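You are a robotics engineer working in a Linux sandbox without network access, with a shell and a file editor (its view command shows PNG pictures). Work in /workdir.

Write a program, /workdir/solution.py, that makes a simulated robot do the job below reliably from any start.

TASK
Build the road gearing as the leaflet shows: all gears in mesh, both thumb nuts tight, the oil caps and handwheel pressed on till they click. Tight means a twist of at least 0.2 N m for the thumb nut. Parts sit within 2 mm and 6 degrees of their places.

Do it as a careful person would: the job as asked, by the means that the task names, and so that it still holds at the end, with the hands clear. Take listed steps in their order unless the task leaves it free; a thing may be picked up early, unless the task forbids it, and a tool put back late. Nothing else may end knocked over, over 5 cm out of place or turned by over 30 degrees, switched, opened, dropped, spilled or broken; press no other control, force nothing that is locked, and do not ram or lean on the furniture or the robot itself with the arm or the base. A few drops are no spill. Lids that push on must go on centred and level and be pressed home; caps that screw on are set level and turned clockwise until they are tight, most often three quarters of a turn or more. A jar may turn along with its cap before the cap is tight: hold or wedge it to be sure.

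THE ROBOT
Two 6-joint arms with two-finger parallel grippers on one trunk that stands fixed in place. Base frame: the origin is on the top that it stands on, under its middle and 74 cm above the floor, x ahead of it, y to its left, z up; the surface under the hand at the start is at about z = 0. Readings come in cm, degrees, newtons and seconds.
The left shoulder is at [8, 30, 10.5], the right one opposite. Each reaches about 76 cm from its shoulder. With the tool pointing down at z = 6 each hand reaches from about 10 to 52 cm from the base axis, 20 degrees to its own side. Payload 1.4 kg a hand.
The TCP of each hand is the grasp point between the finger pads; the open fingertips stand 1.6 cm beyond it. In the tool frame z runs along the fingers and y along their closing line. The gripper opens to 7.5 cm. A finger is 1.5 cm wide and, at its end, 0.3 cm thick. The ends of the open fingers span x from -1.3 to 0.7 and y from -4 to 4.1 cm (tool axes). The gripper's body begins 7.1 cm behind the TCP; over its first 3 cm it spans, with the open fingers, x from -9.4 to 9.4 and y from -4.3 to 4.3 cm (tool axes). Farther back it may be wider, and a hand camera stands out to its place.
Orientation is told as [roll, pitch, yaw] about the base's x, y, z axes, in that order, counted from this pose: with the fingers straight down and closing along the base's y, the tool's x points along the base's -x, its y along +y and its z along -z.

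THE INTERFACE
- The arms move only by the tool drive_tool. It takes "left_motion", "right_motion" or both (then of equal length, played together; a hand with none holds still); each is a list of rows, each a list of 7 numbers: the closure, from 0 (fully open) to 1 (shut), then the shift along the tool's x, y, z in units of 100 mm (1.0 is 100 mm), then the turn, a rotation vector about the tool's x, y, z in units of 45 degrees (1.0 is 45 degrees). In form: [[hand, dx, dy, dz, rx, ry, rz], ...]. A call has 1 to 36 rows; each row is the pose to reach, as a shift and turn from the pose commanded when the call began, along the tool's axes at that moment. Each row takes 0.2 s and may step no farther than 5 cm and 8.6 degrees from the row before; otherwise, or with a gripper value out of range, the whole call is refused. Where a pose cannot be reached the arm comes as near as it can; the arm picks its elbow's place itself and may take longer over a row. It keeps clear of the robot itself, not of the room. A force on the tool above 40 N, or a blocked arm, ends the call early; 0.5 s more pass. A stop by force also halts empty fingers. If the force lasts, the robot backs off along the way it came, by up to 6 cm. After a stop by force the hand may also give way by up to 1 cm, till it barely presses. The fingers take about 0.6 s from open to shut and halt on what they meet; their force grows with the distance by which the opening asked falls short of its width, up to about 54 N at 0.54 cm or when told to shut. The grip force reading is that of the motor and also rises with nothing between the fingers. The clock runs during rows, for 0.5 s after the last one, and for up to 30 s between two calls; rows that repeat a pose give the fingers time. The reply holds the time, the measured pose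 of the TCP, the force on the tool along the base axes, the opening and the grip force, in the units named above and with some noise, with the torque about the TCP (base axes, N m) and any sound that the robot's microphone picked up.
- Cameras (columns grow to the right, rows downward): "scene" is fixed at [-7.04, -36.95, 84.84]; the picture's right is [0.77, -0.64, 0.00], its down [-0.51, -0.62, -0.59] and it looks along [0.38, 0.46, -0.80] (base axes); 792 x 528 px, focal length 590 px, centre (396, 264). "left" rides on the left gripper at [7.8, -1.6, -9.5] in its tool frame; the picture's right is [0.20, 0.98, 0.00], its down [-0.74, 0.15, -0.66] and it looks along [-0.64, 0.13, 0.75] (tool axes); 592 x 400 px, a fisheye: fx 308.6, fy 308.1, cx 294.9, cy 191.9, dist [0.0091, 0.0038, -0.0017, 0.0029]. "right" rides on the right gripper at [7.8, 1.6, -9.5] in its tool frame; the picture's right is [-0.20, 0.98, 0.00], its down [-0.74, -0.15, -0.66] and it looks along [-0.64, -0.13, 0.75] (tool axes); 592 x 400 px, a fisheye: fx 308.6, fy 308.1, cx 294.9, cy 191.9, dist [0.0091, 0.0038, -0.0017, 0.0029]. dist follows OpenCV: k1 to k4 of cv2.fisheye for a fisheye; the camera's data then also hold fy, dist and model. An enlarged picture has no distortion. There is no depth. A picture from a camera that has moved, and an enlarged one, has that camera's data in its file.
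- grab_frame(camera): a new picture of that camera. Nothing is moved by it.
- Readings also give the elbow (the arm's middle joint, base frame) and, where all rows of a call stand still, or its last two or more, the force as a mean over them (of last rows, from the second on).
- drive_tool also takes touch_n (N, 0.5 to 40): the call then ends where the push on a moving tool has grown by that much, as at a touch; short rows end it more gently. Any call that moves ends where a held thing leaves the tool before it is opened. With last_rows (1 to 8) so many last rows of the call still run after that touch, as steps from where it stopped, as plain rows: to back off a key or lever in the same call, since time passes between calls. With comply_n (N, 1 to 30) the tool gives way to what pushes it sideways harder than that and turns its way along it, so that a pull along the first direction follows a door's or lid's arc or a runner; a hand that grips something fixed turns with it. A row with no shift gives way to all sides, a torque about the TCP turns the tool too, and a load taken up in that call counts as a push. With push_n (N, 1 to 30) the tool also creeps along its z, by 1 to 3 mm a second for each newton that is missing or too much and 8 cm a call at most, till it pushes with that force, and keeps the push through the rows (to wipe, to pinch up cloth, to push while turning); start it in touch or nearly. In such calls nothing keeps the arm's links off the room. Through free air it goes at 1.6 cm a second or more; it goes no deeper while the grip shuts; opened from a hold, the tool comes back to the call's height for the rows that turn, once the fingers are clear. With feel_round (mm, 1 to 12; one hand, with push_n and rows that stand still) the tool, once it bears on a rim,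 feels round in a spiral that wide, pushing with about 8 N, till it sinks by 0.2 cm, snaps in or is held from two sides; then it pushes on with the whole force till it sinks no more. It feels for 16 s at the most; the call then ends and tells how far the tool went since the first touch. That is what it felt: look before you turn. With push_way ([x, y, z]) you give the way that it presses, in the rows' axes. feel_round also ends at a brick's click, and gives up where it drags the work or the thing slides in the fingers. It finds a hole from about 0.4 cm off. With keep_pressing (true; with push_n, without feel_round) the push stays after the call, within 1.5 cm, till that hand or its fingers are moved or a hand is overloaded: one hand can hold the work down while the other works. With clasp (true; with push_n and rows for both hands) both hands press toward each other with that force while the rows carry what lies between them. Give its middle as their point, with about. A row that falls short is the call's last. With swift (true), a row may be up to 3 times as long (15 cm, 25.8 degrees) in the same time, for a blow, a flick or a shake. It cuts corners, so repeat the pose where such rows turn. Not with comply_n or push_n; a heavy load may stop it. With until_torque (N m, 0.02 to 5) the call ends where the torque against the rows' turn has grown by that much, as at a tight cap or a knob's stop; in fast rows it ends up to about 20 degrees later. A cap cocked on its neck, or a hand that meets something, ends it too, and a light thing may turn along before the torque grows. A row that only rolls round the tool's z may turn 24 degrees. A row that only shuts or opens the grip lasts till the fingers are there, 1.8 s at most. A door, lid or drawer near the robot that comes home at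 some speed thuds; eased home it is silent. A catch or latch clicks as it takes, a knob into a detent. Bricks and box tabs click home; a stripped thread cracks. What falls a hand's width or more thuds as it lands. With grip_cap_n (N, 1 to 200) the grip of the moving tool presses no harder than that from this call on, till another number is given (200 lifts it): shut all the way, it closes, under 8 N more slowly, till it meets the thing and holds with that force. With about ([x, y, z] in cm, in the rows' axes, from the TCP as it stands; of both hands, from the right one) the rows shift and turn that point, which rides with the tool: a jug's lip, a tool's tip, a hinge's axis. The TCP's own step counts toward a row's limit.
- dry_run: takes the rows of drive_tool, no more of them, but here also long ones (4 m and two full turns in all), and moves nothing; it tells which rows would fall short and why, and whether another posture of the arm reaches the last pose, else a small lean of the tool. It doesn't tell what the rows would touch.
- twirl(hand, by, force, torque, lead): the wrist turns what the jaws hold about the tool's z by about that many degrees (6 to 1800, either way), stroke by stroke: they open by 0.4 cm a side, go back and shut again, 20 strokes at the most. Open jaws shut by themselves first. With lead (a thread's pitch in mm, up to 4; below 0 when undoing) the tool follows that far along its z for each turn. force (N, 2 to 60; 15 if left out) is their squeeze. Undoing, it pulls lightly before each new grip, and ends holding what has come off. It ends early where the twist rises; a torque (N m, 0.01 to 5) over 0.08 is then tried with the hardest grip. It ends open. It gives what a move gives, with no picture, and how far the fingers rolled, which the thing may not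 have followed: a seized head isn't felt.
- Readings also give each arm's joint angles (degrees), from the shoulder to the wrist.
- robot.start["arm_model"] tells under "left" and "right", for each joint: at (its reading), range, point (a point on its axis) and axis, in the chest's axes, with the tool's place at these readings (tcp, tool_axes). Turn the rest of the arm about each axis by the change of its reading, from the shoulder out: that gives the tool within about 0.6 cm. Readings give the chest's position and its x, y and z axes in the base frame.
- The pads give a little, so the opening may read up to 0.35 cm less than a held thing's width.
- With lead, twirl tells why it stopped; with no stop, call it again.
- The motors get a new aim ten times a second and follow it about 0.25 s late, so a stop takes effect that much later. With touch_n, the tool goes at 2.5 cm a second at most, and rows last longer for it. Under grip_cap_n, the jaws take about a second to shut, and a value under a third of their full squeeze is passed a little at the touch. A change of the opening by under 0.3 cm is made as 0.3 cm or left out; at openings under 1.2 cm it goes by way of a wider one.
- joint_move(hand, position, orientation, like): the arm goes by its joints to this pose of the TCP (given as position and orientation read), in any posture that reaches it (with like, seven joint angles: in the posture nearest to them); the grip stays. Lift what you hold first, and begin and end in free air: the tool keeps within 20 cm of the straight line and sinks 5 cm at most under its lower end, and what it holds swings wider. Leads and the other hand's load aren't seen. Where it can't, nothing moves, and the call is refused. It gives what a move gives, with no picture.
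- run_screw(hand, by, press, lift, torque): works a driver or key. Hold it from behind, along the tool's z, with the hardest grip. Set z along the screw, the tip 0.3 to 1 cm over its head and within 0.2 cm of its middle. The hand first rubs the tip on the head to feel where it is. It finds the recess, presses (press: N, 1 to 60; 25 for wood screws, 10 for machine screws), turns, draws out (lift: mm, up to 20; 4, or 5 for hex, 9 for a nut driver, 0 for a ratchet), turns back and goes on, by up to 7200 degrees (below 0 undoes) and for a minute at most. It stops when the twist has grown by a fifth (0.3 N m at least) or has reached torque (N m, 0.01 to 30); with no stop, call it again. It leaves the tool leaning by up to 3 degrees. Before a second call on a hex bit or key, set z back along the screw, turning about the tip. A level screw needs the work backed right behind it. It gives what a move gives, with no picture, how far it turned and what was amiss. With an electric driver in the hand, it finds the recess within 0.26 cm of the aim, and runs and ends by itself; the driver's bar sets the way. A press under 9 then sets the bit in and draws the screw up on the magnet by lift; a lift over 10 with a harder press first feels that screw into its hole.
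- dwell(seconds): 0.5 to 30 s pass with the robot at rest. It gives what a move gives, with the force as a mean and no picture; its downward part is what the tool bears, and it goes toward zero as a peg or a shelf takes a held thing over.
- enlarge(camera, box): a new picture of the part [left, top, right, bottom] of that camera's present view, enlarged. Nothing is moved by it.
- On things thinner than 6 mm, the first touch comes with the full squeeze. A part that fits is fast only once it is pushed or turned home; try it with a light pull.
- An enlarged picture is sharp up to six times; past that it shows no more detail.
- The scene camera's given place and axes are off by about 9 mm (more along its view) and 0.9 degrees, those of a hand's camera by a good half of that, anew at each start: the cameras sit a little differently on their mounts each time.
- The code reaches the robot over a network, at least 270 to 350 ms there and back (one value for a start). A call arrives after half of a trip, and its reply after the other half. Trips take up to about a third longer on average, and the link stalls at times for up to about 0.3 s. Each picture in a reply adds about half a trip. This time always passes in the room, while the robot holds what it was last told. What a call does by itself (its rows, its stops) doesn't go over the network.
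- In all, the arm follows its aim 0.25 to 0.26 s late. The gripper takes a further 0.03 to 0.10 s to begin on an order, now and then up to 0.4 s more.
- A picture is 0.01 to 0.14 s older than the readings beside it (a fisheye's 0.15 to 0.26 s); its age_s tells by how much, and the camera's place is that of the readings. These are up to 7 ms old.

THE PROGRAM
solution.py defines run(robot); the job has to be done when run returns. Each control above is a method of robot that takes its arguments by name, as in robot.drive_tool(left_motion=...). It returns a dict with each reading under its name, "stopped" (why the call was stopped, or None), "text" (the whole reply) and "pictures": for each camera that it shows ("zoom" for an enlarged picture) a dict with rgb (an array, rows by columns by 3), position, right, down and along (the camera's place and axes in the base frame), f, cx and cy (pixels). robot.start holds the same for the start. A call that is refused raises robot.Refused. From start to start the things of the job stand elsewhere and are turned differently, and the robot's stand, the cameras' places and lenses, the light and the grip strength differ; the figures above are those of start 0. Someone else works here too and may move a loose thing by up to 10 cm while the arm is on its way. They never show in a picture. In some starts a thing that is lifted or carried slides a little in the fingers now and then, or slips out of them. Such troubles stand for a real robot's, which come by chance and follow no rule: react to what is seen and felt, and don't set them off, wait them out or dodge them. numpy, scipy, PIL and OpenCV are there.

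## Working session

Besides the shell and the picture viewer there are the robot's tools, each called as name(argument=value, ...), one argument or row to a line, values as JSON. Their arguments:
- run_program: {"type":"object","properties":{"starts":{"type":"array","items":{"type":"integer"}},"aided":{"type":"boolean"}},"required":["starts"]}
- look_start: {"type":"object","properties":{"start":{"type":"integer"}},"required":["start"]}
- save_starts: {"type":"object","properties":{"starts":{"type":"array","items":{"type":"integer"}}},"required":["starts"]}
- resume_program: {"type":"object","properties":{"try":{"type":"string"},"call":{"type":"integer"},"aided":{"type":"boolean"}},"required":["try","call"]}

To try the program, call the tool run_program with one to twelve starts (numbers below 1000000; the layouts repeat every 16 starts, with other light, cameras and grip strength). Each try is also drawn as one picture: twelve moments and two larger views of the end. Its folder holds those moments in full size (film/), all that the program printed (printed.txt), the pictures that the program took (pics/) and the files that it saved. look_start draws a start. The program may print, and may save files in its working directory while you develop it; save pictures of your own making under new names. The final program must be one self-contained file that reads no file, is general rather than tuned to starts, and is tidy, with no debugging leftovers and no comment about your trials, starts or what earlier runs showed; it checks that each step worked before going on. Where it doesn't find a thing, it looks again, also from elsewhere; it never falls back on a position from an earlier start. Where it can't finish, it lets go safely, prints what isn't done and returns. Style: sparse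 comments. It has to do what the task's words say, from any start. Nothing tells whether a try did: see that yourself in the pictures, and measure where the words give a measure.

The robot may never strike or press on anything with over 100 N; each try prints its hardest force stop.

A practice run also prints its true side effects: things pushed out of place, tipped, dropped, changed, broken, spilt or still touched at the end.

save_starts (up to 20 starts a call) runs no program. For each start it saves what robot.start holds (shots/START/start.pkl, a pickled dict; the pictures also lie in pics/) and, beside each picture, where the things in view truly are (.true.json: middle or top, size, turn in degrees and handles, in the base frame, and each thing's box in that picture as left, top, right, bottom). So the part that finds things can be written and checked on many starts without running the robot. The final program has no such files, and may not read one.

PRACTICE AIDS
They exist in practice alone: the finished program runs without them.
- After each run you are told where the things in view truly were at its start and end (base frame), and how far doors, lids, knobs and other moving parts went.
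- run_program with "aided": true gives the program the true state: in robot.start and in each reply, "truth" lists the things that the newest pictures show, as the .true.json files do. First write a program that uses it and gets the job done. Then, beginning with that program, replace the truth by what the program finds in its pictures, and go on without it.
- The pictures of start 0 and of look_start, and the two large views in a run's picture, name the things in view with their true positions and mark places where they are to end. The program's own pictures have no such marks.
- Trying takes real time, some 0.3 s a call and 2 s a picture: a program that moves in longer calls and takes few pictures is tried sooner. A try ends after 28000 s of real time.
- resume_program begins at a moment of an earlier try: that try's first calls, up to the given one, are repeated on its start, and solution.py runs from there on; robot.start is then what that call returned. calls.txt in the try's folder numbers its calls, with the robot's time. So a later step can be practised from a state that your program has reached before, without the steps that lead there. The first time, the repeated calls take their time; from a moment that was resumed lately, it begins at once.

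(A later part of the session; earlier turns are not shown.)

View /workdir/v/a.png

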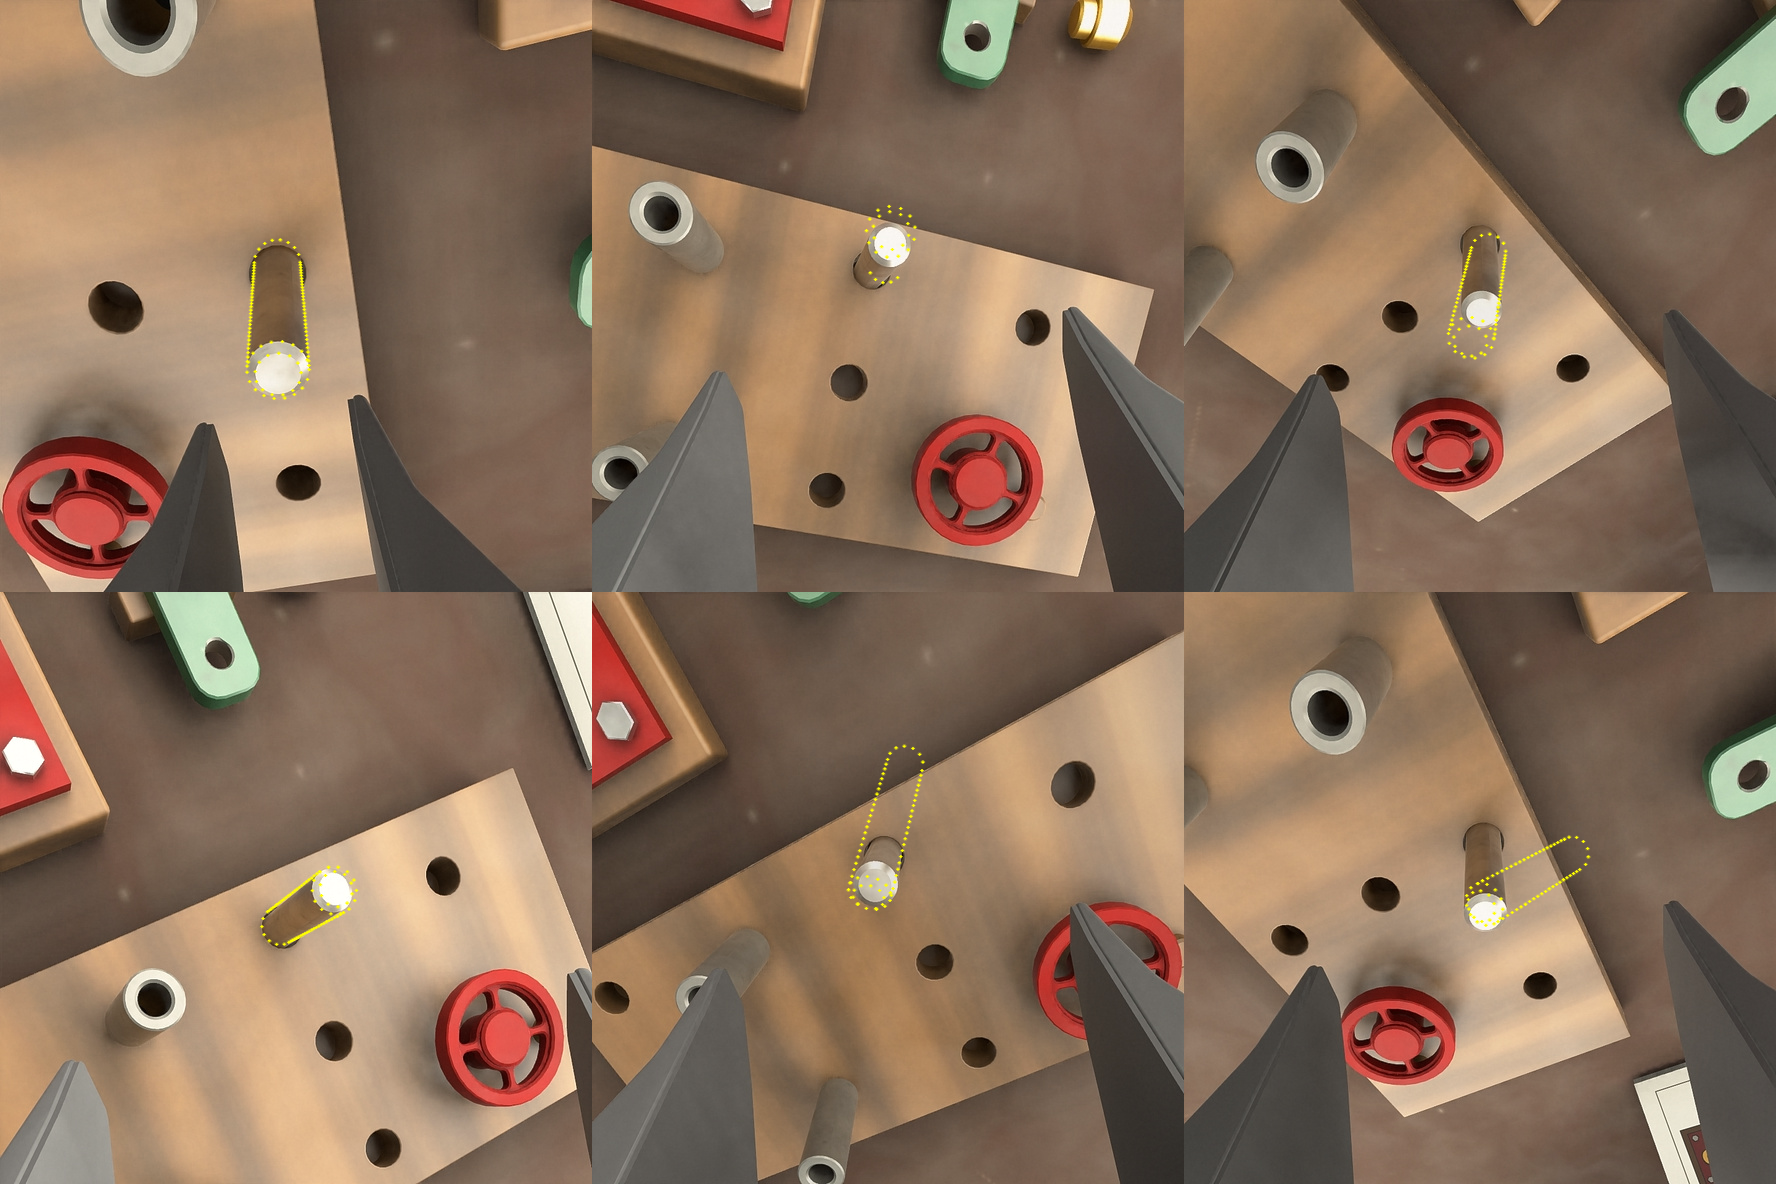

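```bash
cd /workdir && cat src/59_stray.py; grep -n "def fit_loose" -A32 src/58_bench.py; grep -n "homes" src/*.py
```

```text
# ---------------------------------------------------------------- parts in any posture

def all_postures(kind, n=220):
    """Poses round the origin with the part's axis pointing every way."""
    k = np.arange(n // 2 + 1 if kind.two_ended else n + 1)
    return pose(spin(EZ, 2.4 * k) @ spin(EY, np.arccos(1 - 2 * k / n))) @ pose(p=-kind.middle)


@functools.cache
def resting_tilts(kind):
    """The tilts of its axis at which a part can rest on a level top."""
    if kind is BRIDGE:
        return np.array([0, 90, 180]) * DEG
    r, low, high = np.array(kind.drums).T
    weight, tilts = r ** 2 * (high - low), np.arange(-1, 182) * DEG
    rim = np.concatenate([kind.outline, np.stack([r, low], 1), np.stack([r, high], 1)]) - [0, weight @ (low + high) / 2 / weight.sum()]
    height = (np.outer(np.abs(np.sin(tilts)), rim[:, 0]) - np.outer(np.cos(tilts), rim[:, 1])).max(1)
    return np.array([tilts[k] for k in range(1, 182) if height[k] <= height[max(k - 8, 0):k + 9].min()])


def unrest(kind, T):
    """How far a part's tilt is beyond the nearest one at which it can rest."""
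    off = np.arccos(T[..., 2, 2].clip(-1, 1))[..., None] - resting_tilts(kind)
    return np.take_along_axis(off, np.abs(off).argmin(-1)[..., None], -1)[..., 0]


def may_topple(kind, T):
    """Whether a part that is let go at T may end in another posture."""
    perched = apply(T, kind.skin)[:, 2].min() > 0.2 or kind in (NUT, WHEEL) and lies(kind, T)
    return abs(unrest(kind, T)) > 3 * DEG or perched and kind is not BRIDGE


def come_to_rest(kind, T):
    """The pose tipped about the part's middle to the nearest tilt at which it can rest."""
    def tip(axis, angle):
        level = spin(EZ, heading(R[..., axis]))
        return level @ spin(EY, angle) @ np.swapaxes(level, -1, -2) @ R
    R = T[..., :3, :3]
    if kind is BRIDGE:
        R = tip(1, np.arcsin(R[..., 2, 1].clip(-1, 1)))
    return pose(tip(2, -unrest(kind, R)), apply(T, kind.middle)) @ pose(p=-kind.middle)


def on_level(kind, T, level=0.0):
    """The pose that a part settles to from T on a level top."""
    T = come_to_rest(kind, T)
    return shifted(T, (level - apply(T, kind.skin)[:, 2].min()) * EZ)


def overturned(kind, T):
    """The part's other poses that have its widest stretch in the same place."""
    if kind is BRIDGE:
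        return [T @ turned(np.eye(4), kind.middle, axis, np.pi) for axis in np.eye(3)]
    _, low, high = max(kind.drums)
    return [] if kind.two_ended else [T @ pose(spin(EX, np.pi), (low + high) * EZ)]


def distinct(kind, scored, apart, angle, n):
    """The best n of some (score, pose) pairs that differ in place or posture."""
    kept = []
    for score, T in sorted(scored, key=lambda s: -s[0]):
        if len(kept) < n and all(norm(apply(T - S, kind.middle)) > apart or angle_between(T[:3, 2], S[:3, 2]) > angle for _, S in kept):
            kept.append((score, T))
    return kept


class Clue:
    """What one view tells of where a part of some kind is."""

    def __init__(self, bench, view, kind, target, reach):
        self.view, self.kind, self.blocked = view, kind, bench.blocker(view)
        self.chart = chart = bench.chart(view, target, reach + kind.extent + 3, 0.1)
        colour = np.max([chart.shows[c] * (0.4 if c == 'bright' else 1) for c in kind.colours], 0)
        alike = sum((p.kind.solid.at(p.T) for p in bench.parts if set(p.kind.colours) & set(kind.colours)), bench.marks)
        colour = np.where(chart.stamp(alike, 0.2), 0.5 * colour, colour)
        self.colour = np.float32(np.where(view.shows(view.project(chart.P)), colour, 0.3))
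        self.usual = {k: np.mean([len(outline_of(k, view)(T).X) for T in shifted(all_postures(kind, 8), target)]) + 1 for k in (kind, kind.blurred)}

    def colour_at(self, X, blur=0.0):
        return self.view.sample(self.chart.behind(X), cv2.GaussianBlur(self.colour, (0, 0), blur / self.chart.step) if blur else self.colour)

    def merits(self, kind, poses, blur, blocked=None):
        """For each of some similar poses: the edges that it explains, and how much more of the part's colour lies inside it than round it."""
        T = poses[len(poses) // 2]
        c = outline_of(kind, self.view, blocked)(T)
        if len(c.X) < 8:
            return np.zeros(len(poses))
        some = np.argsort(scatter(len(c.X))[:, 0])[:60 if len(poses) > 1 else None]
        X, D = c.X[some], c.D[some]
        edges = edge_scores(self.view, poses, Contour(X, D), blur * self.view.scale(T[:3, 3]))
        ray = unit(X - apply(inv(T), self.view.T[:3, 3]))
        beside = X + np.array([-1, 1])[:, None, None] * max(1.5 * blur, 0.2) * unit(np.cross(D, ray))
        covered = (kind.solid.distance(beside[:, :, None] + np.linspace(-2, 2, 17)[:, None] * kind.radius * ray[:, None], 0.1) < 0.05).any(2)
        weight = np.where(covered, 1 / max(covered.sum(), 1), -1 / max((~covered).sum(), 1))
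        return (edges - 0.15) * (len(c.X) / self.usual[kind]) ** 0.7 + 0.6 * self.colour_at(apply(poses, beside.reshape(-1, 3))) @ weight.ravel()


class Hunt:
    """The search for a part, however it lies, in several views of a place. Homes are poses in which it sits in a hole or on a pin."""

    def __init__(self, bench, views, kind, target, reach, homes=()):
        self.kind, self.target, self.reach, self.ground = kind, target, reach, bench.ground()
        self.homes = [T for T in homes if np.abs(T[:2, 3] - target[:2]).max() < reach
                      and all(p.kind is not kind or norm(p.centre - apply(T, kind.middle)) > 1 for p in bench.parts)]
        self.others = [p.centre for p in bench.parts if p.kind is kind or max(p.kind.extent, kind.extent) < 2]
        self.leeway = 0.45 + 0.012 * max(norm(target) - 20, 0)
        self.clues = [Clue(bench, view, kind, target, reach) for view in views]

    def oddness(self, poses):
        """How unlikely poses are, as the part would sink into the ground, float over it or topple."""
        X = apply(poses, self.kind.skin[1:])
        gaps = self.ground.distance(X, 2.0)
        propped = ((gaps < 0.45) & (X[..., 2] - X[..., 2].min(-1, keepdims=True) > gaps + 0.5)).any(-1)
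        toppling = np.where(propped, 0.3, 1) * np.minimum(np.abs(unrest(self.kind, poses)) / (20 * DEG), 1)
        rare = np.abs(poses[..., 2, 2]) > 0.5 if self.kind is CAP else (poses[..., 2, 2] < -0.5) & bool(self.kind.wheels)
        centres = apply(poses, self.kind.middle)
        taken = np.any([self.ground.distance(centres) < -0.3] + [norm(centres - P) < 0.95 for P in self.others], 0)
        odd = np.maximum(np.abs(gaps.min(-1) - 0.1) - self.leeway, 0) + 0.15 * toppling + 0.08 * rare + taken
        return np.min([odd] + [np.maximum(norm(apply(poses - T, self.kind.skin)).mean(-1) - 0.5, 0) for T in self.homes], 0)

    def rough_poses(self):
        """Poses within reach of the target in which the part rests on the ground and matches all clues."""
        kind, target, step = self.kind, self.target, float(np.clip(self.kind.extent / 8, 0.22, 0.36))
        across, up = np.arange(-self.reach - kind.extent - 1, self.reach + kind.extent + 1, step), np.arange(-5, 18, step)
        P = grid(target[0] + across, target[1] + across, up)
        gap, strides = self.ground.distance(P, kind.extent + 1), [len(across) * len(up), len(up), 1]
        centres = np.flatnonzero((gap < kind.extent + 0.4) & (P[:, 2] > 0.2) & (P[:, 2] < 13) & (np.abs(P - target)[:, :2].max(1) < self.reach))
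        colour = sum(clue.colour_at(P[centres], 0.5 * kind.radius) for clue in self.clues)
        centres, found = centres[np.argsort(9 * (gap[centres] < -0.7) - colour)[:4000]], []
        for T in all_postures(kind):
            least = gap[centres[:, None] + np.round(apply(T, kind.skin[1:]) / step).astype(int) @ strides].min(1)
            poses = shifted(T, P[centres[(least > -0.5) & (least < 0.6)][:400]])
            if len(poses) > 1:
                merits = np.mean([clue.merits(kind.blurred, poses, 0.8 * step) for clue in self.clues], 0) - 0.2 * abs(unrest(kind, T))
                found += [(merits[k], poses[k]) for k in np.argsort(-merits)[:2]]
        return [T for _, T in distinct(kind, found, 0.8, 25 * DEG, 24)]

    def rough_bars(self):
        """Poses of the bridge all round the line that is greenest in all clues."""
        def poses(lines):
            return pose(spin(EZ, lines[..., 3]) @ spin(EX, lines[..., 4]), lines[..., :3])
        along, span = np.linspace(-13.3, 13.3, 20)[:, None] * EY, np.array([9, 9, 5.5, np.pi / 2, 0.6])
        lines = np.array([[*self.target[:2], 5.5, 0, 0]])
        for count, blur in ((20000, 1.2), (500, 0.8), (500, 0.6), (500, 0.5)):
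            lines = (lines[:, None] + scatter(count)[:, :5] * span).reshape(-1, 5)
            X = apply(poses(lines), along)
            green = sum(clue.colour_at(X, blur).mean(1) for clue in self.clues) - np.maximum(-X[..., 2].min(1), 0)
            lines, span = lines[np.argsort(-green)[:12]], blur * np.array([1.5, 1.5, 1.5, 0.1, 0.12])
        return list(poses(lines[0]) @ (yaws(180, 360)[:, None] @ pose(spin(EY, around(12)))).reshape(-1, 4, 4) @ pose(p=-BRIDGE.middle))

    def polished(self, T, at_rest=False):
        """The pose near T that matches all clues best, with its merit."""
        kind = self.kind
        for size in (0.45, 0.3, 0.2, 0.13):
            d = scatter(201)[:, :6] * size * np.append([1, 1, 1], 1 / kind.levers)
            poses = T @ pose(p=kind.middle) @ twist(d) @ pose(p=-kind.middle)
            poses = come_to_rest(kind, poses) if at_rest else poses
            blur = max(0.5 * size, 0.2 * bool(kind.wheels))
            merits = np.mean([clue.merits(kind.blurred, poses, blur, clue.blocked) for clue in self.clues], 0) - self.oddness(poses)
            T = poses[merits.argmax()]
        return merits.max(), T

    def fitted(self, merit, T):
        """Fits the part to all views in turn, as each may be a little off in where it was taken from."""
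        kind, doubt, merits = self.kind, np.array([0.3, 0.3, 0.3, 0.15, 0.15, 0.15]), []
        for clue in self.clues * 2:
            fit = locate(clue.view, kind, T, [0.45, 0.45, 0.2, 0, 0, 0], doubt, clue.blocked, effort=600)
            T, doubt = fit.T, np.maximum(0.7 * doubt, [0.15, 0.15, 0.1, 0.05, 0.05, 0.05])
            # A flat part's rim fits either side up; what tells them apart is edges that aren't there.
            sound = 1.5 * np.clip(fit.score + fit.support - 1.1, 0, 0.4) if kind in (DOUBLE, FINAL) else (fit.support - 0.6) * (kind is BRIDGE)
            merits.append(clue.merits(kind, T[None], 0.04, clue.blocked)[0] + sound)
        return np.mean(merits[len(self.clues):]) - self.oddness(T) + 0.5 * merit, T

    def findings(self, hints=()):
        """Poses with their merits, the best first; hints are poses to try besides."""
        kind, rough = self.kind, self.rough_bars() if self.kind is BRIDGE else self.rough_poses()
        found = distinct(kind, map(self.polished, rough + self.homes), 0.5, 20 * DEG, 6)
        found += [self.polished(T, True) for T in [T for T in rough if abs(T[2, 2]) < 0.25 and abs(unrest(kind, T)) < 15 * DEG][:3]]
        found += [self.polished(S) for _, T in found[:1 if kind is BRIDGE else 2] for S in overturned(kind, T)]
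        found += [(self.polished(T)[0], T) for T in hints]
        return sorted(itertools.starmap(self.fitted, found), key=lambda f: -f[0])

    def settled(self, T):
        """The pose made exact where the part is at home or rests on a level top. With it, whether it is."""
        kind = self.kind
        for home in self.homes:
            if np.abs(T[2, 2] * home[2, 2]) > 0.98 and norm(apply(T - home, kind.middle)) < 0.6:
                return home, True
        for level in (0.0, 1.2, 2.0, PLATE[2]):
            R = on_level(kind, T, level)
            borne = self.ground.distance(apply(R, kind.skin), 1.0).min() < 0.15
            if borne and norm(apply(R - T, kind.skin)).mean() < (0.3 if level else self.leeway + 0.1) and abs(unrest(kind, T)) < 12 * DEG:
                return R, True
        return shifted(T, max(-apply(T, kind.skin)[:, 2].min(), 0) * EZ), False
294:    def fit_loose(self, view, kind, T, reach, blocked, unsure=False):
295-        """Fits a loose part within reach (level, plumb) of T; if its posture is unsure, also reversed and leaning."""
296-        level, plumb = reach
297-        starts, span, doubt = [T], [level, level, 0, 0, 0, 0], [level, level, plumb, 0.01, 0.01, 0.001]
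298-        axes, centre = long_axes(kind, T), apply(T, kind.middle)
299-        if kind is BRIDGE:
300-            span[5], doubt[2:] = 0.05, [0.5, 0.25, 0.04, 0.1]
301-            starts += [turned(T, centre, axes[:, 0], roll) for roll in (-0.4, 0.4) if unsure]
302-            starts += [come_to_rest(kind, T)] * bool(abs(unrest(kind, T)) > 3 * DEG)
303-        elif lies(kind, T):
304-            span[5], doubt[5] = 0.2, 0.2
305-            if is_long(kind, T):
306-                span[4], doubt[2], doubt[4] = 0.2 * unsure, 0.3, 0.15
307-        if on_its_back(kind, T):
308-            span[2], doubt[2] = 0.8, 0.6
309-        elif unsure and lies(kind, T) and not kind.two_ended:
310-            starts += [reversed_pose(kind, S) for S in starts]
311-        fits = [locate(view, kind, S, span, doubt, blocked, axes, 5000 if span[2] else 700) for S in starts]
312-        return max(fits, key=lambda f: f.score - 0.25 * min(abs(unrest(kind, f.T)), 0.25) * (kind is BRIDGE))
313-
314-    def fit_tumbled(self, view, kind, T, blocked):
315-        """Fits a loose part near T that may lean any way."""
316-        fits = [locate(view, kind, T, [0.8, 0.8, 0, span, span, span], [0.6, 0.6, 0.15, *[0.07 + span / 2] * 3], blocked, effort=effort)
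317-                for span, effort in ((0, 700), (0.25, 5000))]
318-        return fits[fits[1].score > fits[0].score + 0.04]
319-
320-
src/58_bench.py:88:        self.last_seen, self.homes, self.combed, self.glimpses = {}, {}, {}, []
src/59_stray.py:101:    def __init__(self, bench, views, kind, target, reach, homes=()):
src/59_stray.py:103:        self.homes = [T for T in homes if np.abs(T[:2, 3] - target[:2]).max() < reach
src/59_stray.py:119:        return np.min([odd] + [np.maximum(norm(apply(poses - T, self.kind.skin)).mean(-1) - 0.5, 0) for T in self.homes], 0)
src/59_stray.py:177:        found = distinct(kind, map(self.polished, rough + self.homes), 0.5, 20 * DEG, 6)
src/59_stray.py:186:        for home in self.homes:
src/60_hands.py:222:        hunt = Hunt(self, views, kind, target, 5, self.homes.get(kind, ()))
src/60_hands.py:662:        self.homes.setdefault(kind, []).extend([part.T] * (not part.tumbled and not lies(kind, part.T)) + [plan.goal] * bool(plan.seat))
```

```bash
cd /workdir && sed -n 420,842p src/60_hands.py; cat exp/h1.py
```

```text
    G = pose(R, point) @ pose(p=-PAD - (0.25 + 0.25 * by_faces + 0.3 * s[:, 4])[:, None] * EZ)
    askew = s[:, 6] * np.where(by_faces, 30, 10) * DEG
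    poses, hand = T @ turned(G, point, EY, askew), balls(1.1)
    costs = (np.arccos(-poses[:, 2, 2].clip(-1, 1)) / (35 * DEG)) ** 2 + np.abs(y) / 2 + 3 * np.abs(askew) + np.abs(s[:, 2]) + 0.5 * s[:, 4] * ~by_faces
    some = np.flatnonzero(by_faces & (poses[:, 2, 2] < -0.6))
    costs[some[(kind.solid.distance(apply(G[some], hand[:, :3]), 4.0) - hand[:, 3]).min(1) < 0.1]] = np.inf
    leeway = np.abs(askew) + np.abs(poses[:, 2, 1]) + 0.4 * by_faces
    return (a[poses[:, 2, 2] < -0.6] for a in (poses, inv(G), np.where(by_faces, 0.8, 2.4), leeway, costs))


def to_pass_on(part, hold):
    """Whether it takes the other hand to get a part that is held so the right way up."""
    kind = part.kind
    return part.moves < 5 and not kind.two_ended and kind is not CAP and (hold[2, 2] > 0.5 or kind.extent > 3 and abs(hold[1, 2]) > 0.7)


def counter_grasps(arm):
    """The other hand's grasps on an arm's load, in the part's frame, that keep farthest from the fingers on it; and the width held."""
    kind = arm.load.kind
    grasps, fingers = grasps_of(kind), np.concatenate([balls(arm.gap), balls(min(arm.gap + 1.6, FULL_GAP))])
    plain = grasps.G[(np.abs(grasps.pitch) <= 12) & (grasps.cost < grasps.cost.min() + 0.5)]
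    G = ((pose(p=np.outer([-4.5, 4.5], EY)) if kind is BRIDGE else SPINS)[:, None] @ plain).reshape(-1, 4, 4)
    width = grasps.width[grasps.cost.argmin()]
    hand = np.concatenate([balls(width), balls(min(width + 1.8, FULL_GAP))])
    apart = np.array([(norm(apply(arm.hold @ g, hand[:, None, :3]) - fingers[:, :3]) - hand[:, 3:] - fingers[:, 3]).min() for g in G])
    return G[apart > max(0.3, min(apart.max() - 0.2, 2.0))], width


def drawn_back(T, by):
    return T @ pose(p=-by * EZ)


def next_postures(kind, T):
    """Sets of postures in which to lay down a part that is at T. A squat one is let go aslant, to fall the rest of a quarter turn."""
    if not lies(kind, T):
        return postures(kind)[:1]
    return postures(kind)[kind is CAP:2] + [tipped(kind, 20)] * (kind in (SHORT, TALL, NUT, WHEEL))


def cheapest(plans):
    return min(filter(None, plans), key=lambda plan: plan.cost, default=None)


def best_plan(part, takes, puts):
    """The cheapest grasp that one of the takes shares with a put of the same arm, or None."""
    grasps, plans = grasps_of(part.kind), []
    for take, put in itertools.product(takes, puts):
        cost = take.cost + put.cost + grasps.cost
        k = cost.argmin()
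        if take.arm is put.arm and cost[k] < np.inf:
            plans.append(Plan(take.arm, part, take.T, put.T, grasps.width[k], take.poses[k], put.poses[k], cost[k],
                              inv(grasps.G[k]), grasps.width[k] + take.spare + 0.1))
    return cheapest(plans)


class Hands(Lookout):
    """Takes parts, carries them and puts them down."""

    def takes(self, part, solid):
        for spare in (1.1, 0.6):
            ways = [way_to_hold(arm, part.kind, T, solid, self.way_out(part), spare)
                    for arm in self.arms for T in equivalents(part.kind, part.T)]
            ways = [way for way in ways if way.cost.min() < np.inf]
            if ways:
                break
        return ways

    def way_out(self, part):
        """How far a part must be lifted to come free."""
        on_pin = part.kind not in (AXLE, PINION) and BED.distance(part.centre * [1, 1, 0] + 3 * EZ) < (2 if part.kind is BRIDGE else 0.3)
        return max(3.0, 11.2 - part.T[2, 3]) if on_pin else 3.0

    def spare_places(self, part, sets):
        """Poses for a part on the bare table in these sets of postures, the roomy ones near the bed first."""
        kind, step = part.kind, 12
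        known = self.furniture + self.things(part) + sum(map(stand_solid, self.arms), self.fence)
        P = self.cells[::step, ::step][swell(self.bare, -4 * min(kind.extent + 0.5, 4))[::step, ::step]]
        turns = yaws(45, 360) if kind is BRIDGE else np.concatenate([poses[::max(len(poses) // 9, 1)] for poses in sets])
        poses = (pose(p=P)[:, None] @ turns).reshape(-1, 4, 4)
        space = known.distance(apply(poses, kind.skin[::3]), 5.0).min(1)
        cost = norm(poses[:, :2, 3]) / 6 - space + 2 * scatter(len(poses))[:, part.moves % 7]
        poses = list(poses[space > 2.0][np.argsort(cost[space > 2.0])])
        if kind is BRIDGE and self.rest is not None and norm(part.centre - self.rest[:3, 3] - 1.6 * EZ) > 0.6:
            rests = self.rest @ yaws(180, 360) @ pose(p=1.2 * EZ)
            poses = [T for T in rests if self.things(part).distance(apply(T, kind.skin)).min() > 0.5] + poses
        return poses

    def relay(self, part, takes, onward):
        """The best plan to put a part down elsewhere; onward tells what it costs to go on from there."""
        kind, solid, found = part.kind, self.solid(part), []
        for T in self.spare_places(part, next_postures(kind, part.T))[:500]:
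            rest = onward(T if kind is BRIDGE else on_level(kind, T))
            if rest < np.inf:
                plan = best_plan(part, takes, [way_to_hold(w.arm, kind, T, solid, 3.0, 0.8, w.cost < np.inf) for w in takes])
                if plan:
                    plan.cost = 0.5 * plan.cost + rest + 3
                    found.append(plan)
            if len(found) == 6:
                break
        return cheapest(found)

    def resting_place(self, arm, part, hold, gap, onward=lambda T: 0):
        """A spare place for a part that is held so, and the tool's pose there."""
        kind, gap, solid, found = part.kind, min(gap + 0.8, FULL_GAP), self.solid(part), []
        hand, spins = balls(gap), np.eye(4)[None] if kind is BRIDGE else yaws(5, 360)

        def options():
            for goal in self.spare_places(part, postures(kind)[:2])[:1500]:
                poses = goal @ spins @ inv(hold)
                poses = poses[(np.abs(poses[:, 2, 1]) < 0.4) & (poses[:, 2, 2] < 0.1)]
                poses = poses[(apply(poses, hand[:, :3])[..., 2] > hand[:, 3]).all(1)]
                if len(poses):
                    yield goal, poses
        for goal, poses in itertools.islice(options(), 150):
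            cost = reach_costs(arm, poses, solid, np.full(len(poses), gap), (0.0, 3.5)) + 2 * poses[:, 2, 2]
            if cost.min() < np.inf:
                found.append((0.5 * cost.min() + min(onward(goal), 30) + 2 * (lies(kind, goal) != (kind is CAP)), goal, poses[cost.argmin()]))
            if sum(f[0] < 20 for f in found) == 6:
                break
        if found:
            return min(found, key=lambda f: f[0])[1:]
        return (None, None) if to_pass_on(part, hold) else self.righting_place(arm, part, hold, gap)

    def righting_place(self, arm, part, hold, gap):
        """Where to let a part that is held so touch the table as near to upright as can be, and the tool's pose there."""
        kind, options = part.kind, []
        if kind is BRIDGE:
            A = grid([0], around(120), [0, 0.3, 0.6, 1])
            poses = pose(spin(EY, A[:, 1])) @ pose(p=-kind.middle) @ inv(hold)
            A, poses = A[poses[:, 2, 2] < -0.3], poses[poses[:, 2, 2] < -0.3]
        else:
            A = grid(around(12), np.arange(-66, 67, 3) * DEG, [0, 1, 2, 3])
            poses = pose(spin(EZ, A[:, 0]) @ spin(EY, A[:, 1]) @ DOWN) @ pose(p=-apply(hold, kind.middle))
        poses = shifted(poses, (A[:, 2:] - apply(poses @ hold, kind.skin)[..., 2].min(1, keepdims=True)) * EZ)
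        tilt = np.arccos((poses @ hold)[:, 2, 2].clip(-1, 0.75 if kind is BRIDGE else 1))
        falls_back = np.maximum(tilt - (120 if kind is BRIDGE else 102 if kind.extent < 2 else 84) * DEG, 0)
        for place in [T for T in self.spare_places(part, postures(kind)[:1]) if T[2, 3] < 0.1][:60 if kind is BRIDGE else 25]:
            there = place @ poses
            cost = 0.2 * reach_costs(arm, there, self.solid(part), np.full(len(A), gap), (0.0, 3.5)) + (tilt + 3 * falls_back) / (10 * DEG)
            cost += A[:, 2] * (4 if kind is BRIDGE else 1)
            options.append((cost.min(), there[cost.argmin()]))
        cost, T = min(options, key=lambda o: o[0], default=(np.inf, None))
        return (T @ hold, T) if cost < np.inf else (None, None)

    def rescue(self, part, give, onward=lambda T: 0, without=None):
        """A plan that takes a part from an awkward place by any grasp at all, give nearer to other things than usual."""
        kind, plans = part.kind, []
        T = equivalents(kind, part.T)[0]
        poses, holds, widths, openings, costs = odd_grasps(kind, T, 0.7 - give)
        lift, solid = hover_lift(kind, T, poses, self.way_out(part) - 1), self.solid(part, without).widened(-give)
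        for arm in self.arms:
            cost = costs + 2 * reach_costs(arm, poses, solid, openings, (0.0, lift, lift / 2), give)
            if on_its_back(kind, T):
                cost += reach_costs(arm, drawn_back(poses, 2.0), solid, openings, (0.0, lift), give)
            for k in (k for k in np.argsort(cost)[:3] if cost[k] < np.inf):
                goal, place = self.resting_place(arm, part, holds[k], widths[k], onward)
                if goal is not None or to_pass_on(part, holds[k]):
                    plans.append(Plan(arm, part, T, goal, widths[k], poses[k], place, cost[k], holds[k], openings[k]))
                    break
        return cheapest(plans)

    def unblock(self, part, give):
        """A plan that moves away a loose neighbour which keeps the fingers from a part, or None."""
        def gap_to(other, T=None):
            return other.kind.solid.at(other.T if T is None else T).distance(part.centre, 12.0)
        for other in sorted((p for p in self.parts if p is not part and not p.seat and gap_to(p) < 7), key=gap_to):
            if self.takes(part, self.solid(part, other)) or self.rescue(part, give, without=other):
                def onward(T):
                    return 0 if gap_to(other, T) > 8 else np.inf
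                plan = self.relay(other, self.takes(other, self.solid(other)), onward)
                if plan:
                    return plan
        return None

    def plan(self, parts, seat):
        """The next move that brings one of the parts toward the seat, or None."""
        kind, takes, puts = seat.kind, {}, {}
        wanted = np.abs(grasps_of(kind).pitch) <= 30 if kind is NUT else grasps_of(kind).pitch > -50
        for part in parts:
            solid = self.solid(part)
            takes[part] = self.takes(part, solid)
            puts[part] = [way_to_hold(arm, kind, seat.T, solid, seat.entry - seat.z + 1.5, 0.8, wanted) for arm in self.arms]

        def onward(part, T):
            plan = best_plan(part, [way_to_hold(w.arm, kind, T, self.solid(part), 3.0, 1.1, w.cost < np.inf) for w in puts[part]], puts[part])
            return plan.cost if plan else np.inf
        best = cheapest(best_plan(part, takes[part], puts[part]) for part in parts)
        if best:
            best.seat = seat if np.allclose(best.goal, seat.T) else None
            if best.cost < 8 or best.part.moves >= 2:
                return best
        for part in sorted(filter(takes.get, parts), key=lambda p: p.moves):
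            best = cheapest((best, self.relay(part, takes[part], functools.partial(onward, part))))
            if best:
                return best
        for give, part in itertools.product((0.0, 0.15, 0.3), parts):
            best = self.rescue(part, give, functools.partial(onward, part)) or self.unblock(part, give)
            if best:
                log('RESCUE', give, best.part.kind.name, 'opening', best.opening, 'width', best.width)
                return best
        return None

    def fetch(self, plan):
        """Takes the part as planned. False if a closer look calls for a new plan."""
        arm, part, kind = plan.arm, plan.part, plan.part.kind
        lift, back = hover_lift(kind, part.T, plan.pick, self.way_out(part) - 1) * EZ, 2.0 * on_its_back(kind, part.T)
        while arm.slack(arm.inverse(shifted(plan.pick, lift + 0.5 * EZ))) > 3 * DEG and lift[2] < self.way_out(part):
            lift = lift + 0.5 * EZ
        arm.opening = min(plan.opening, FULL_GAP)
        self.go(arm, arm.inverse(shifted(drawn_back(plan.pick, back), lift)))
        known, tumbled = part.sure, part.tumbled
        self.recheck(arm, part)
        pick = carried_over(kind, plan.start, part.T, plan.pick)
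        if part.kind is not kind or part.tumbled != tumbled or not known and norm(pick[:3, 3] - plan.pick[:3, 3]) > 0.7:
            return False
        arm.approach(shifted(drawn_back(pick, back), (lift - 0.7 * EZ) * (not back)), PAD, 0.12, 2)
        for touch in (9, 13):
            stopped = arm.move(pick, pace=0.5, touch_n=touch) if back else arm.sink(pick, 1.0, touch_n=touch)
            if norm(arm.T[:3, 3] - pick[:3, 3]) < 0.18:
                break
        log('  descent', arm.T[:3, 3] - pick[:3, 3], 'F', arm.get('contact_force'))
        if stopped == UNREACHED and norm(arm.T[:3, 3] - pick[:3, 3]) > 0.3:
            arm.shunned.append(arm.inverse(pick))
            raise Trouble(f'the {kind.name} is out of reach')
        if norm(arm.T[:3, 3] - pick[:3, 3]) < 0.5:
            arm.grip(0, 200 if kind is BRIDGE else 30)
        off = inv(arm.T) @ pick
        if plan.goal is None and not arm.opening:
            arm.lift(1.5)
        log('  gap', arm.gap, 'of', plan.width, 'force', arm.get('finger_force'), arm.get('contact_force'))
        if abs(arm.gap - plan.width + 0.1) > 0.38:
            arm.grip(plan.opening)
            if back:
                arm.move(drawn_back(arm.T, back), pace=0.4, learn=0)
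            arm.lift(lift[2])
            self.forget(part)
            raise Trouble(f'the fingers missed the {kind.name}')
        # The closing fingers centre the part between them.
        arm.load, arm.held_gap, arm.hold = part, arm.gap, shifted(off @ plan.hold, -off[1, 3] * EY)
        if kind.wheels:
            arm.hold = arm.hold @ pose(spin(EZ, heading((inv(pick @ plan.hold) @ part.T)[:3, 0])))
        part.moves += 1
        self.homes.setdefault(kind, []).extend([part.T] * (not part.tumbled and not lies(kind, part.T)) + [plan.goal] * bool(plan.seat))
        arm.lift(lift[2])
        return True

    def study_hold(self, arm):
        """Measures how the load sits in the fingers, in which it may have slid or swung. False if it can't be made out."""
        part, kind = arm.load, arm.load.kind
        view = self.close_view(arm, kind, arm.T @ arm.hold, 1.8)
        tool, blocked = view.T @ inv(arm.mount()), self.blocker(view, part)
        held, across = tool @ arm.hold, tool[:3, 1]

        def fit_from(T, swing=0.08):
            return locate(view, kind, T, [0.4, 0.1, 0.4, 0.02, swing, 0.02], [0.15, 0.06, 0.12, 0.012, 0.6 * swing, 0.012], blocked, tool[:3, :3])
        best, down = fit_from(held), unit(across[2] * across - EZ)
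        slid = [shifted(held, d * down) for d in (0.7, 1.4, 2.1, -0.7)]
        swung = [turned(S, apply(tool, PAD), across, a * DEG) for S in (held, slid[0]) for a in (-13, 13, -27, 27, -42, 42)]
        for starts, swing, good in ((slid, 0.08, 0.56), (swung, 0.14, 0.46)):
            if best.score < good:
                fits = [fit_from(T, swing) for T in starts]
                fits = [fit for fit in fits if fit.score > best.score + 0.04 and kind.solid.at(fit.T).distance(apply(tool, TIP * EZ)) < 0.3]
                best = max([best, *fits], key=lambda fit: fit.score)
        if kind is BRIDGE and (best.score < 0.44 or arm.hold[2, 2] > 0.5):
            # Its plain face fits either side fairly, its face with the bosses only the right one.
            best = max([best, *map(fit_from, overturned(kind, best.T))], key=lambda fit: fit.score - 0.11 * (fit.T[:3, 2] @ tool[:3, 2] > 0.5))
        note('hold', view, kind, best)
        log('  hold', best.score, 'foot', (inv(tool) @ best.T)[:3, 3] - arm.hold[:3, 3], 'turn', rotvec((inv(tool) @ best.T @ inv(arm.hold))[:3, :3]) / DEG)
        if best.score > 0.3:
            arm.hold = inv(tool) @ best.T
        return best.score > 0.3

    def aimed(self, arm, T, like, mate=None):
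        """The tool pose near like that holds the load at T; mate is the heading wanted for one of its teeth."""
        kind, held = arm.load.kind, like @ arm.hold
        if kind is BRIDGE:
            return T @ inv(arm.hold)
        R = aligning(held[:3, 2], T[:3, 2]) @ held[:3, :3]
        if mate is not None:
            R = spin(EZ, wrap(mate - heading(R[:, 0]), 2 * np.pi / kind.wheels[0][0])) @ R
        return pose(R, T[:3, 3]) @ inv(arm.hold)

    def line_up(self, arm, T, points):
        """Brings points of the tool to their places at T by sight, since the joints' play doesn't show in their readings."""
        for _ in range(4):
            arm.approach(T, points)
            self.sight(arm)
            off = apply(arm.T, points) - apply(T, points)
            log('  at', off)
            if norm(off[:, :2]).max() < (0.07 if slanted(T) else 0.1) or off[:, 2].max() > 0.45:
                break
        return off[:, 2].max() < 0.45

    def lower(self, arm, T, within, touches=(7, 10, 12)):
        """Lowers the load till the tool is at T or it bears on something. Gives the height that is left."""
        for k, touch in enumerate(touches):
            arm.sink(shifted(T, -(0.25 + 0.3 * k) * EZ), 0.35, touch_n=touch, learn=0, rest=2)
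            left = ((arm.T - T) @ arm.hold)[2, 3]
            log('  lower', ((arm.T - T) @ arm.hold)[:3, 3], 'F', arm.get('contact_force'), 'M', arm.get('moment'))
            if left < within:
                break
        return left

    def wiggle(self, arm, T, radius):
        """Rubs the load round in a spiral, turning it to and fro, while the tool aims at T."""
        a, held, pace = np.linspace(0, 1, 90), T @ arm.hold, 0.25
        size = radius * np.sin(np.pi * a) ** 0.5
        poses = turned(T, held[:3, 3], EZ, size * np.sin(6 * np.pi * a) / max(arm.load.kind.extent, 3))
        if arm.load.kind is BRIDGE:
            # It swings about the pinion shaft, which enters it first, and is rocked and bobbed so as not to jam.
            poses = turned(T, apply(held, BUSH_Y[0] * EY), EZ, size * np.sin(6 * np.pi * a) / 8)
            poses = turned(poses, apply(held, BRIDGE.middle), EY, 3 * DEG * np.sin(8 * np.pi * a))
            poses, pace = shifted(poses, 0.4 * np.sin(14 * np.pi * a)[:, None] * EZ), 0.45
        arm.trace(np.concatenate([[arm.T], shifted(poses, size[:, None] * ring(4 * np.pi * a))]), pace, learn=0)

    def rise(self, arm):
        """Lifts the hand and its load straight up till they are clear."""
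        poses = shifted(arm.T, np.arange(0, 10, 0.5)[:, None] * EZ)
        Q = arm.inverse(poses @ inv(arm.fix))
        Q = Q[np.cumprod(arm.slack(Q) > DEG) > 0]
        best = np.minimum(room(arm, Q, self.solid(), arm.gap, True), 1.0).argmax() if len(Q) else 0
        if best:
            arm.lift(0.5 * best)

    def open_wide(self, arm):
        solid = self.solid()
        arm.grip(next((gap for gap in (FULL_GAP, 6.0, 4.5) if room(arm, arm.q[None], solid, gap)[0] > 0.3), arm.opening))

    def let_go(self, arm, T, lift=3.0):
        """Opens the fingers from the load, which is taken to stay at T, and lifts them clear."""
        part, arm.load = arm.load, None
        part.T = T
        arm.command = arm.command @ twist(0.6 * untwist(inv(arm.command) @ arm.reading()))
        arm.drive([arm.command] * 2)
        arm.grip(arm.gap + 1.0)
        if abs(arm.T[2, 1]) > 0.42:
            # One finger is under the part.
            arm.move(drawn_back(arm.T, 2.5), pace=0.4, learn=0)
        arm.lift(hover_lift(part.kind, T, arm.T, lift))

    def set_down(self, arm, goal, like):
        part = arm.load
        self.go(arm, arm.inverse(shifted(like, hover_lift(part.kind, goal, like, 3.0) * EZ)))
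        self.study_hold(arm)
        if angle_between((like @ arm.hold)[:3, 2], goal[:3, 2]) > np.pi / 2:
            raise Trouble(f'the {part.kind.name} is upside down')
        T = self.aimed(arm, goal, like)
        arm.approach(shifted(T, 0.9 * EZ), PAD, 0.2, 2)
        self.lower(arm, T, 0.05, (5, 7))
        part.sure, part.tumbled = False, may_topple(part.kind, goal)
        self.let_go(arm, shifted(goal, ((arm.T - T) @ arm.hold)[:3, 3] * [1, 1, 0]))

    def meeting(self, giver, taker, grasps, opening):
        """A pose in the air at which the taker can reach the giver's load by one of these grasps, and that grasp."""
        s, solid = scatter(40000), self.solid()
        R = spin(EZ, s[:, 3] * np.pi) @ spin(EY, np.arccos(s[:, 4])) @ spin(EZ, s[:, 5] * np.pi)
        T = giver.station @ pose(R, s[:, :3] * [10, 26, 8] + [31, 0, 19]) @ pose(p=-giver.load.kind.middle)
        G, cost = np.resize(grasps, T.shape), T[:, 2, 3] / 5 + np.clip(1 - BED.distance(T[:, :3, 3] * [1, 1, 0], 6.0) / 6, 0, 1)
        for arm, grasp, gap, back in ((giver, inv(giver.hold), giver.gap, 0), (taker, None, opening, 0),
                                      (giver, inv(giver.hold), giver.gap, 7), (taker, None, opening, 8)):
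            poses = drawn_back(T @ (G if grasp is None else grasp), back)
            cost = cost + reach_costs(arm, poses, solid.widened(2.0), np.full(len(T), gap), (0.0,)) + poses[:, 2, 2].clip(0)
            T, G, cost = (a[cost < np.inf] for a in (T, G, cost))
        for k in np.argsort(cost)[:200]:
            given, taken = giver.inverse(T[k] @ inv(giver.hold)), taker.inverse(drawn_back(T[k] @ G[k], 7))
            if (room(giver, given[None], solid + stand_solid(taker), giver.gap, True)[0] > 3
                    and room(taker, taken[None], arm_solid(giver, given), opening)[0] > 1.5):
                return T[k], G[k]
        raise Trouble('the hands cannot meet')

    def spot(self, taker, giver, T, reach):
        """Where the giver's load, expected within reach of T, is for the other hand."""
        kind = giver.load.kind
        view = self.close_view(taker, kind, T, reach + 1.5)
        own, tilt = self.blocker(view), np.array([1, 1, 1 if kind is BRIDGE else 0.01]) * (0.02 + 0.03 * reach)
        fit = locate(view, kind, T, [reach] * 3 + [*tilt], [0.6 * reach] * 3 + [*tilt],
                     lambda X: own(X) | in_fingers(apply(giver.hold @ inv(T), X), giver.gap, 0.05), T[:3, :3], int(700 + 2500 * reach))
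        note('spot', view, kind, fit)
        log('  spot', fit.score, untwist(inv(T) @ fit.T) / [1, 1, 1, DEG, DEG, DEG])
        if fit.score < 0.3:
            raise Trouble(f'the {taker.name} hand cannot make out the {kind.name}')
        return fit.T

    def hand_over(self, giver):
        """Passes the giver's load to the other hand, which takes it from its upper side."""
        taker, part = self.other(giver), giver.load
        part.moves += 1
        grasps, width = counter_grasps(giver)
        if not len(grasps):
            raise Trouble(f'there is no room for two hands on the {part.kind.name}')
        T, G = self.meeting(giver, taker, grasps, min(width + 1.8, FULL_GAP))
        log('PASS', part.kind.name, giver.name, 'at', T[:3, 3], 'axis', T[:3, 2], 'grasps', len(grasps), 't', self.robot.t)
        self.go(giver, giver.inverse(T @ inv(giver.hold)))
        T, taker.opening = giver.T @ giver.hold, min(width + 1.8, FULL_GAP)
        self.go(taker, taker.inverse(drawn_back(T @ G, 7)), make_way=False)
        try:
            for reach, back in ((2.2, 4.0), (0.9, 2.2), (0.4, 0), (0.3, 0)):
                T = self.spot(taker, giver, T, reach)
                if taker.move(drawn_back(T @ G, back), pace=0.6, learn=0.7, rest=2):
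                    raise Trouble(f'the {taker.name} hand cannot get to the {part.kind.name}')
                log('  near', (inv(T @ G) @ taker.T)[:3, 3])
            hold = inv(taker.T) @ T
            taker.grip(0, 200 if part.kind is BRIDGE else 30)
            log('  gap', taker.gap, 'of', width, giver.gap)
            if abs(taker.gap - width + 0.1) > 0.38:
                raise Trouble(f'the fingers missed the {part.kind.name}')
            giver.load, taker.load, taker.held_gap, taker.hold = None, part, taker.gap, shifted(hold, -(hold @ G)[1, 3] * EY)
        finally:
            free = taker if giver.load else giver
            free.grip(free.opening or free.gap + 1.6)
            free.move(drawn_back(free.T, 6), pace=0.8, learn=0)

    def put_away(self, arm):
        """Frees a hand of its load, on some spare place or into the other hand."""
        self.study_hold(arm)
        goal, place = self.resting_place(arm, arm.load, arm.hold, arm.gap)
        if goal is not None:
            self.set_down(arm, goal, place)
        elif to_pass_on(arm.load, arm.hold):
            self.hand_over(arm)
        else:
            raise Trouble(f'there is no place for the {arm.load.kind.name}')

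# re-run the logged hunts for gears
from rs import *
import sys, glob
def hunts(run):
    L = load('/workdir/runs/' + run); out = []; i = 0
    while i < len(L):
        if L[i]['tag'] == 'hunt':
            j = i
            while j < len(L) and L[j]['tag'] == 'hunt': j += 1
            if 'gear' in L[i]['kind']: out.append((i, L[i:j]))
            i = j
        else: i += 1
    return out
if __name__ == '__main__':
  for run in sys.argv[1:]:
    run, ids = run.split(':'); job = state(run, sorted(glob.glob(f'runs/{run}/state_*.pkl'))[0].split('_')[-1][:-4])
    for i, ds in hunts(run):
        if str(i) not in ids.split(','): continue
        views = [setup(job, d) for d in ds]; kind = KINDS_BY_NAME[ds[0]['kind']]; T0 = ds[0]['fit']
        for v in views: v.arm.shade(v)
        for k in (kind, RIVAL[kind]):
            hunt = Hunt(job, views, k, apply(T0, kind.middle), 5)
            T1 = T0 if T0[2, 2] < .9 and T0[2, 2] > -.9 else on_level(k, T0); other = on_level(k, overturned(k, T1)[0])
            for T in (T1, other):
                m, T = hunt.fitted(*hunt.polished(T))
                fits = [locate(c.view, k, T, [0.45, 0.45, 0.2, 0, 0, 0], [.15, .15, .1, .05, .05, .05], c.blocked, effort=600) for c in hunt.clues]
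                print(run, i, k.name[:6], 'tilt %3.0f' % (np.arccos(T[2, 2].clip(-1, 1)) / DEG), apply(T, k.middle), 'merit %.2f' % m, 'score %.2f' % np.mean([f.score for f in fits]), 'support %.2f' % np.mean([f.support for f in fits]))
```

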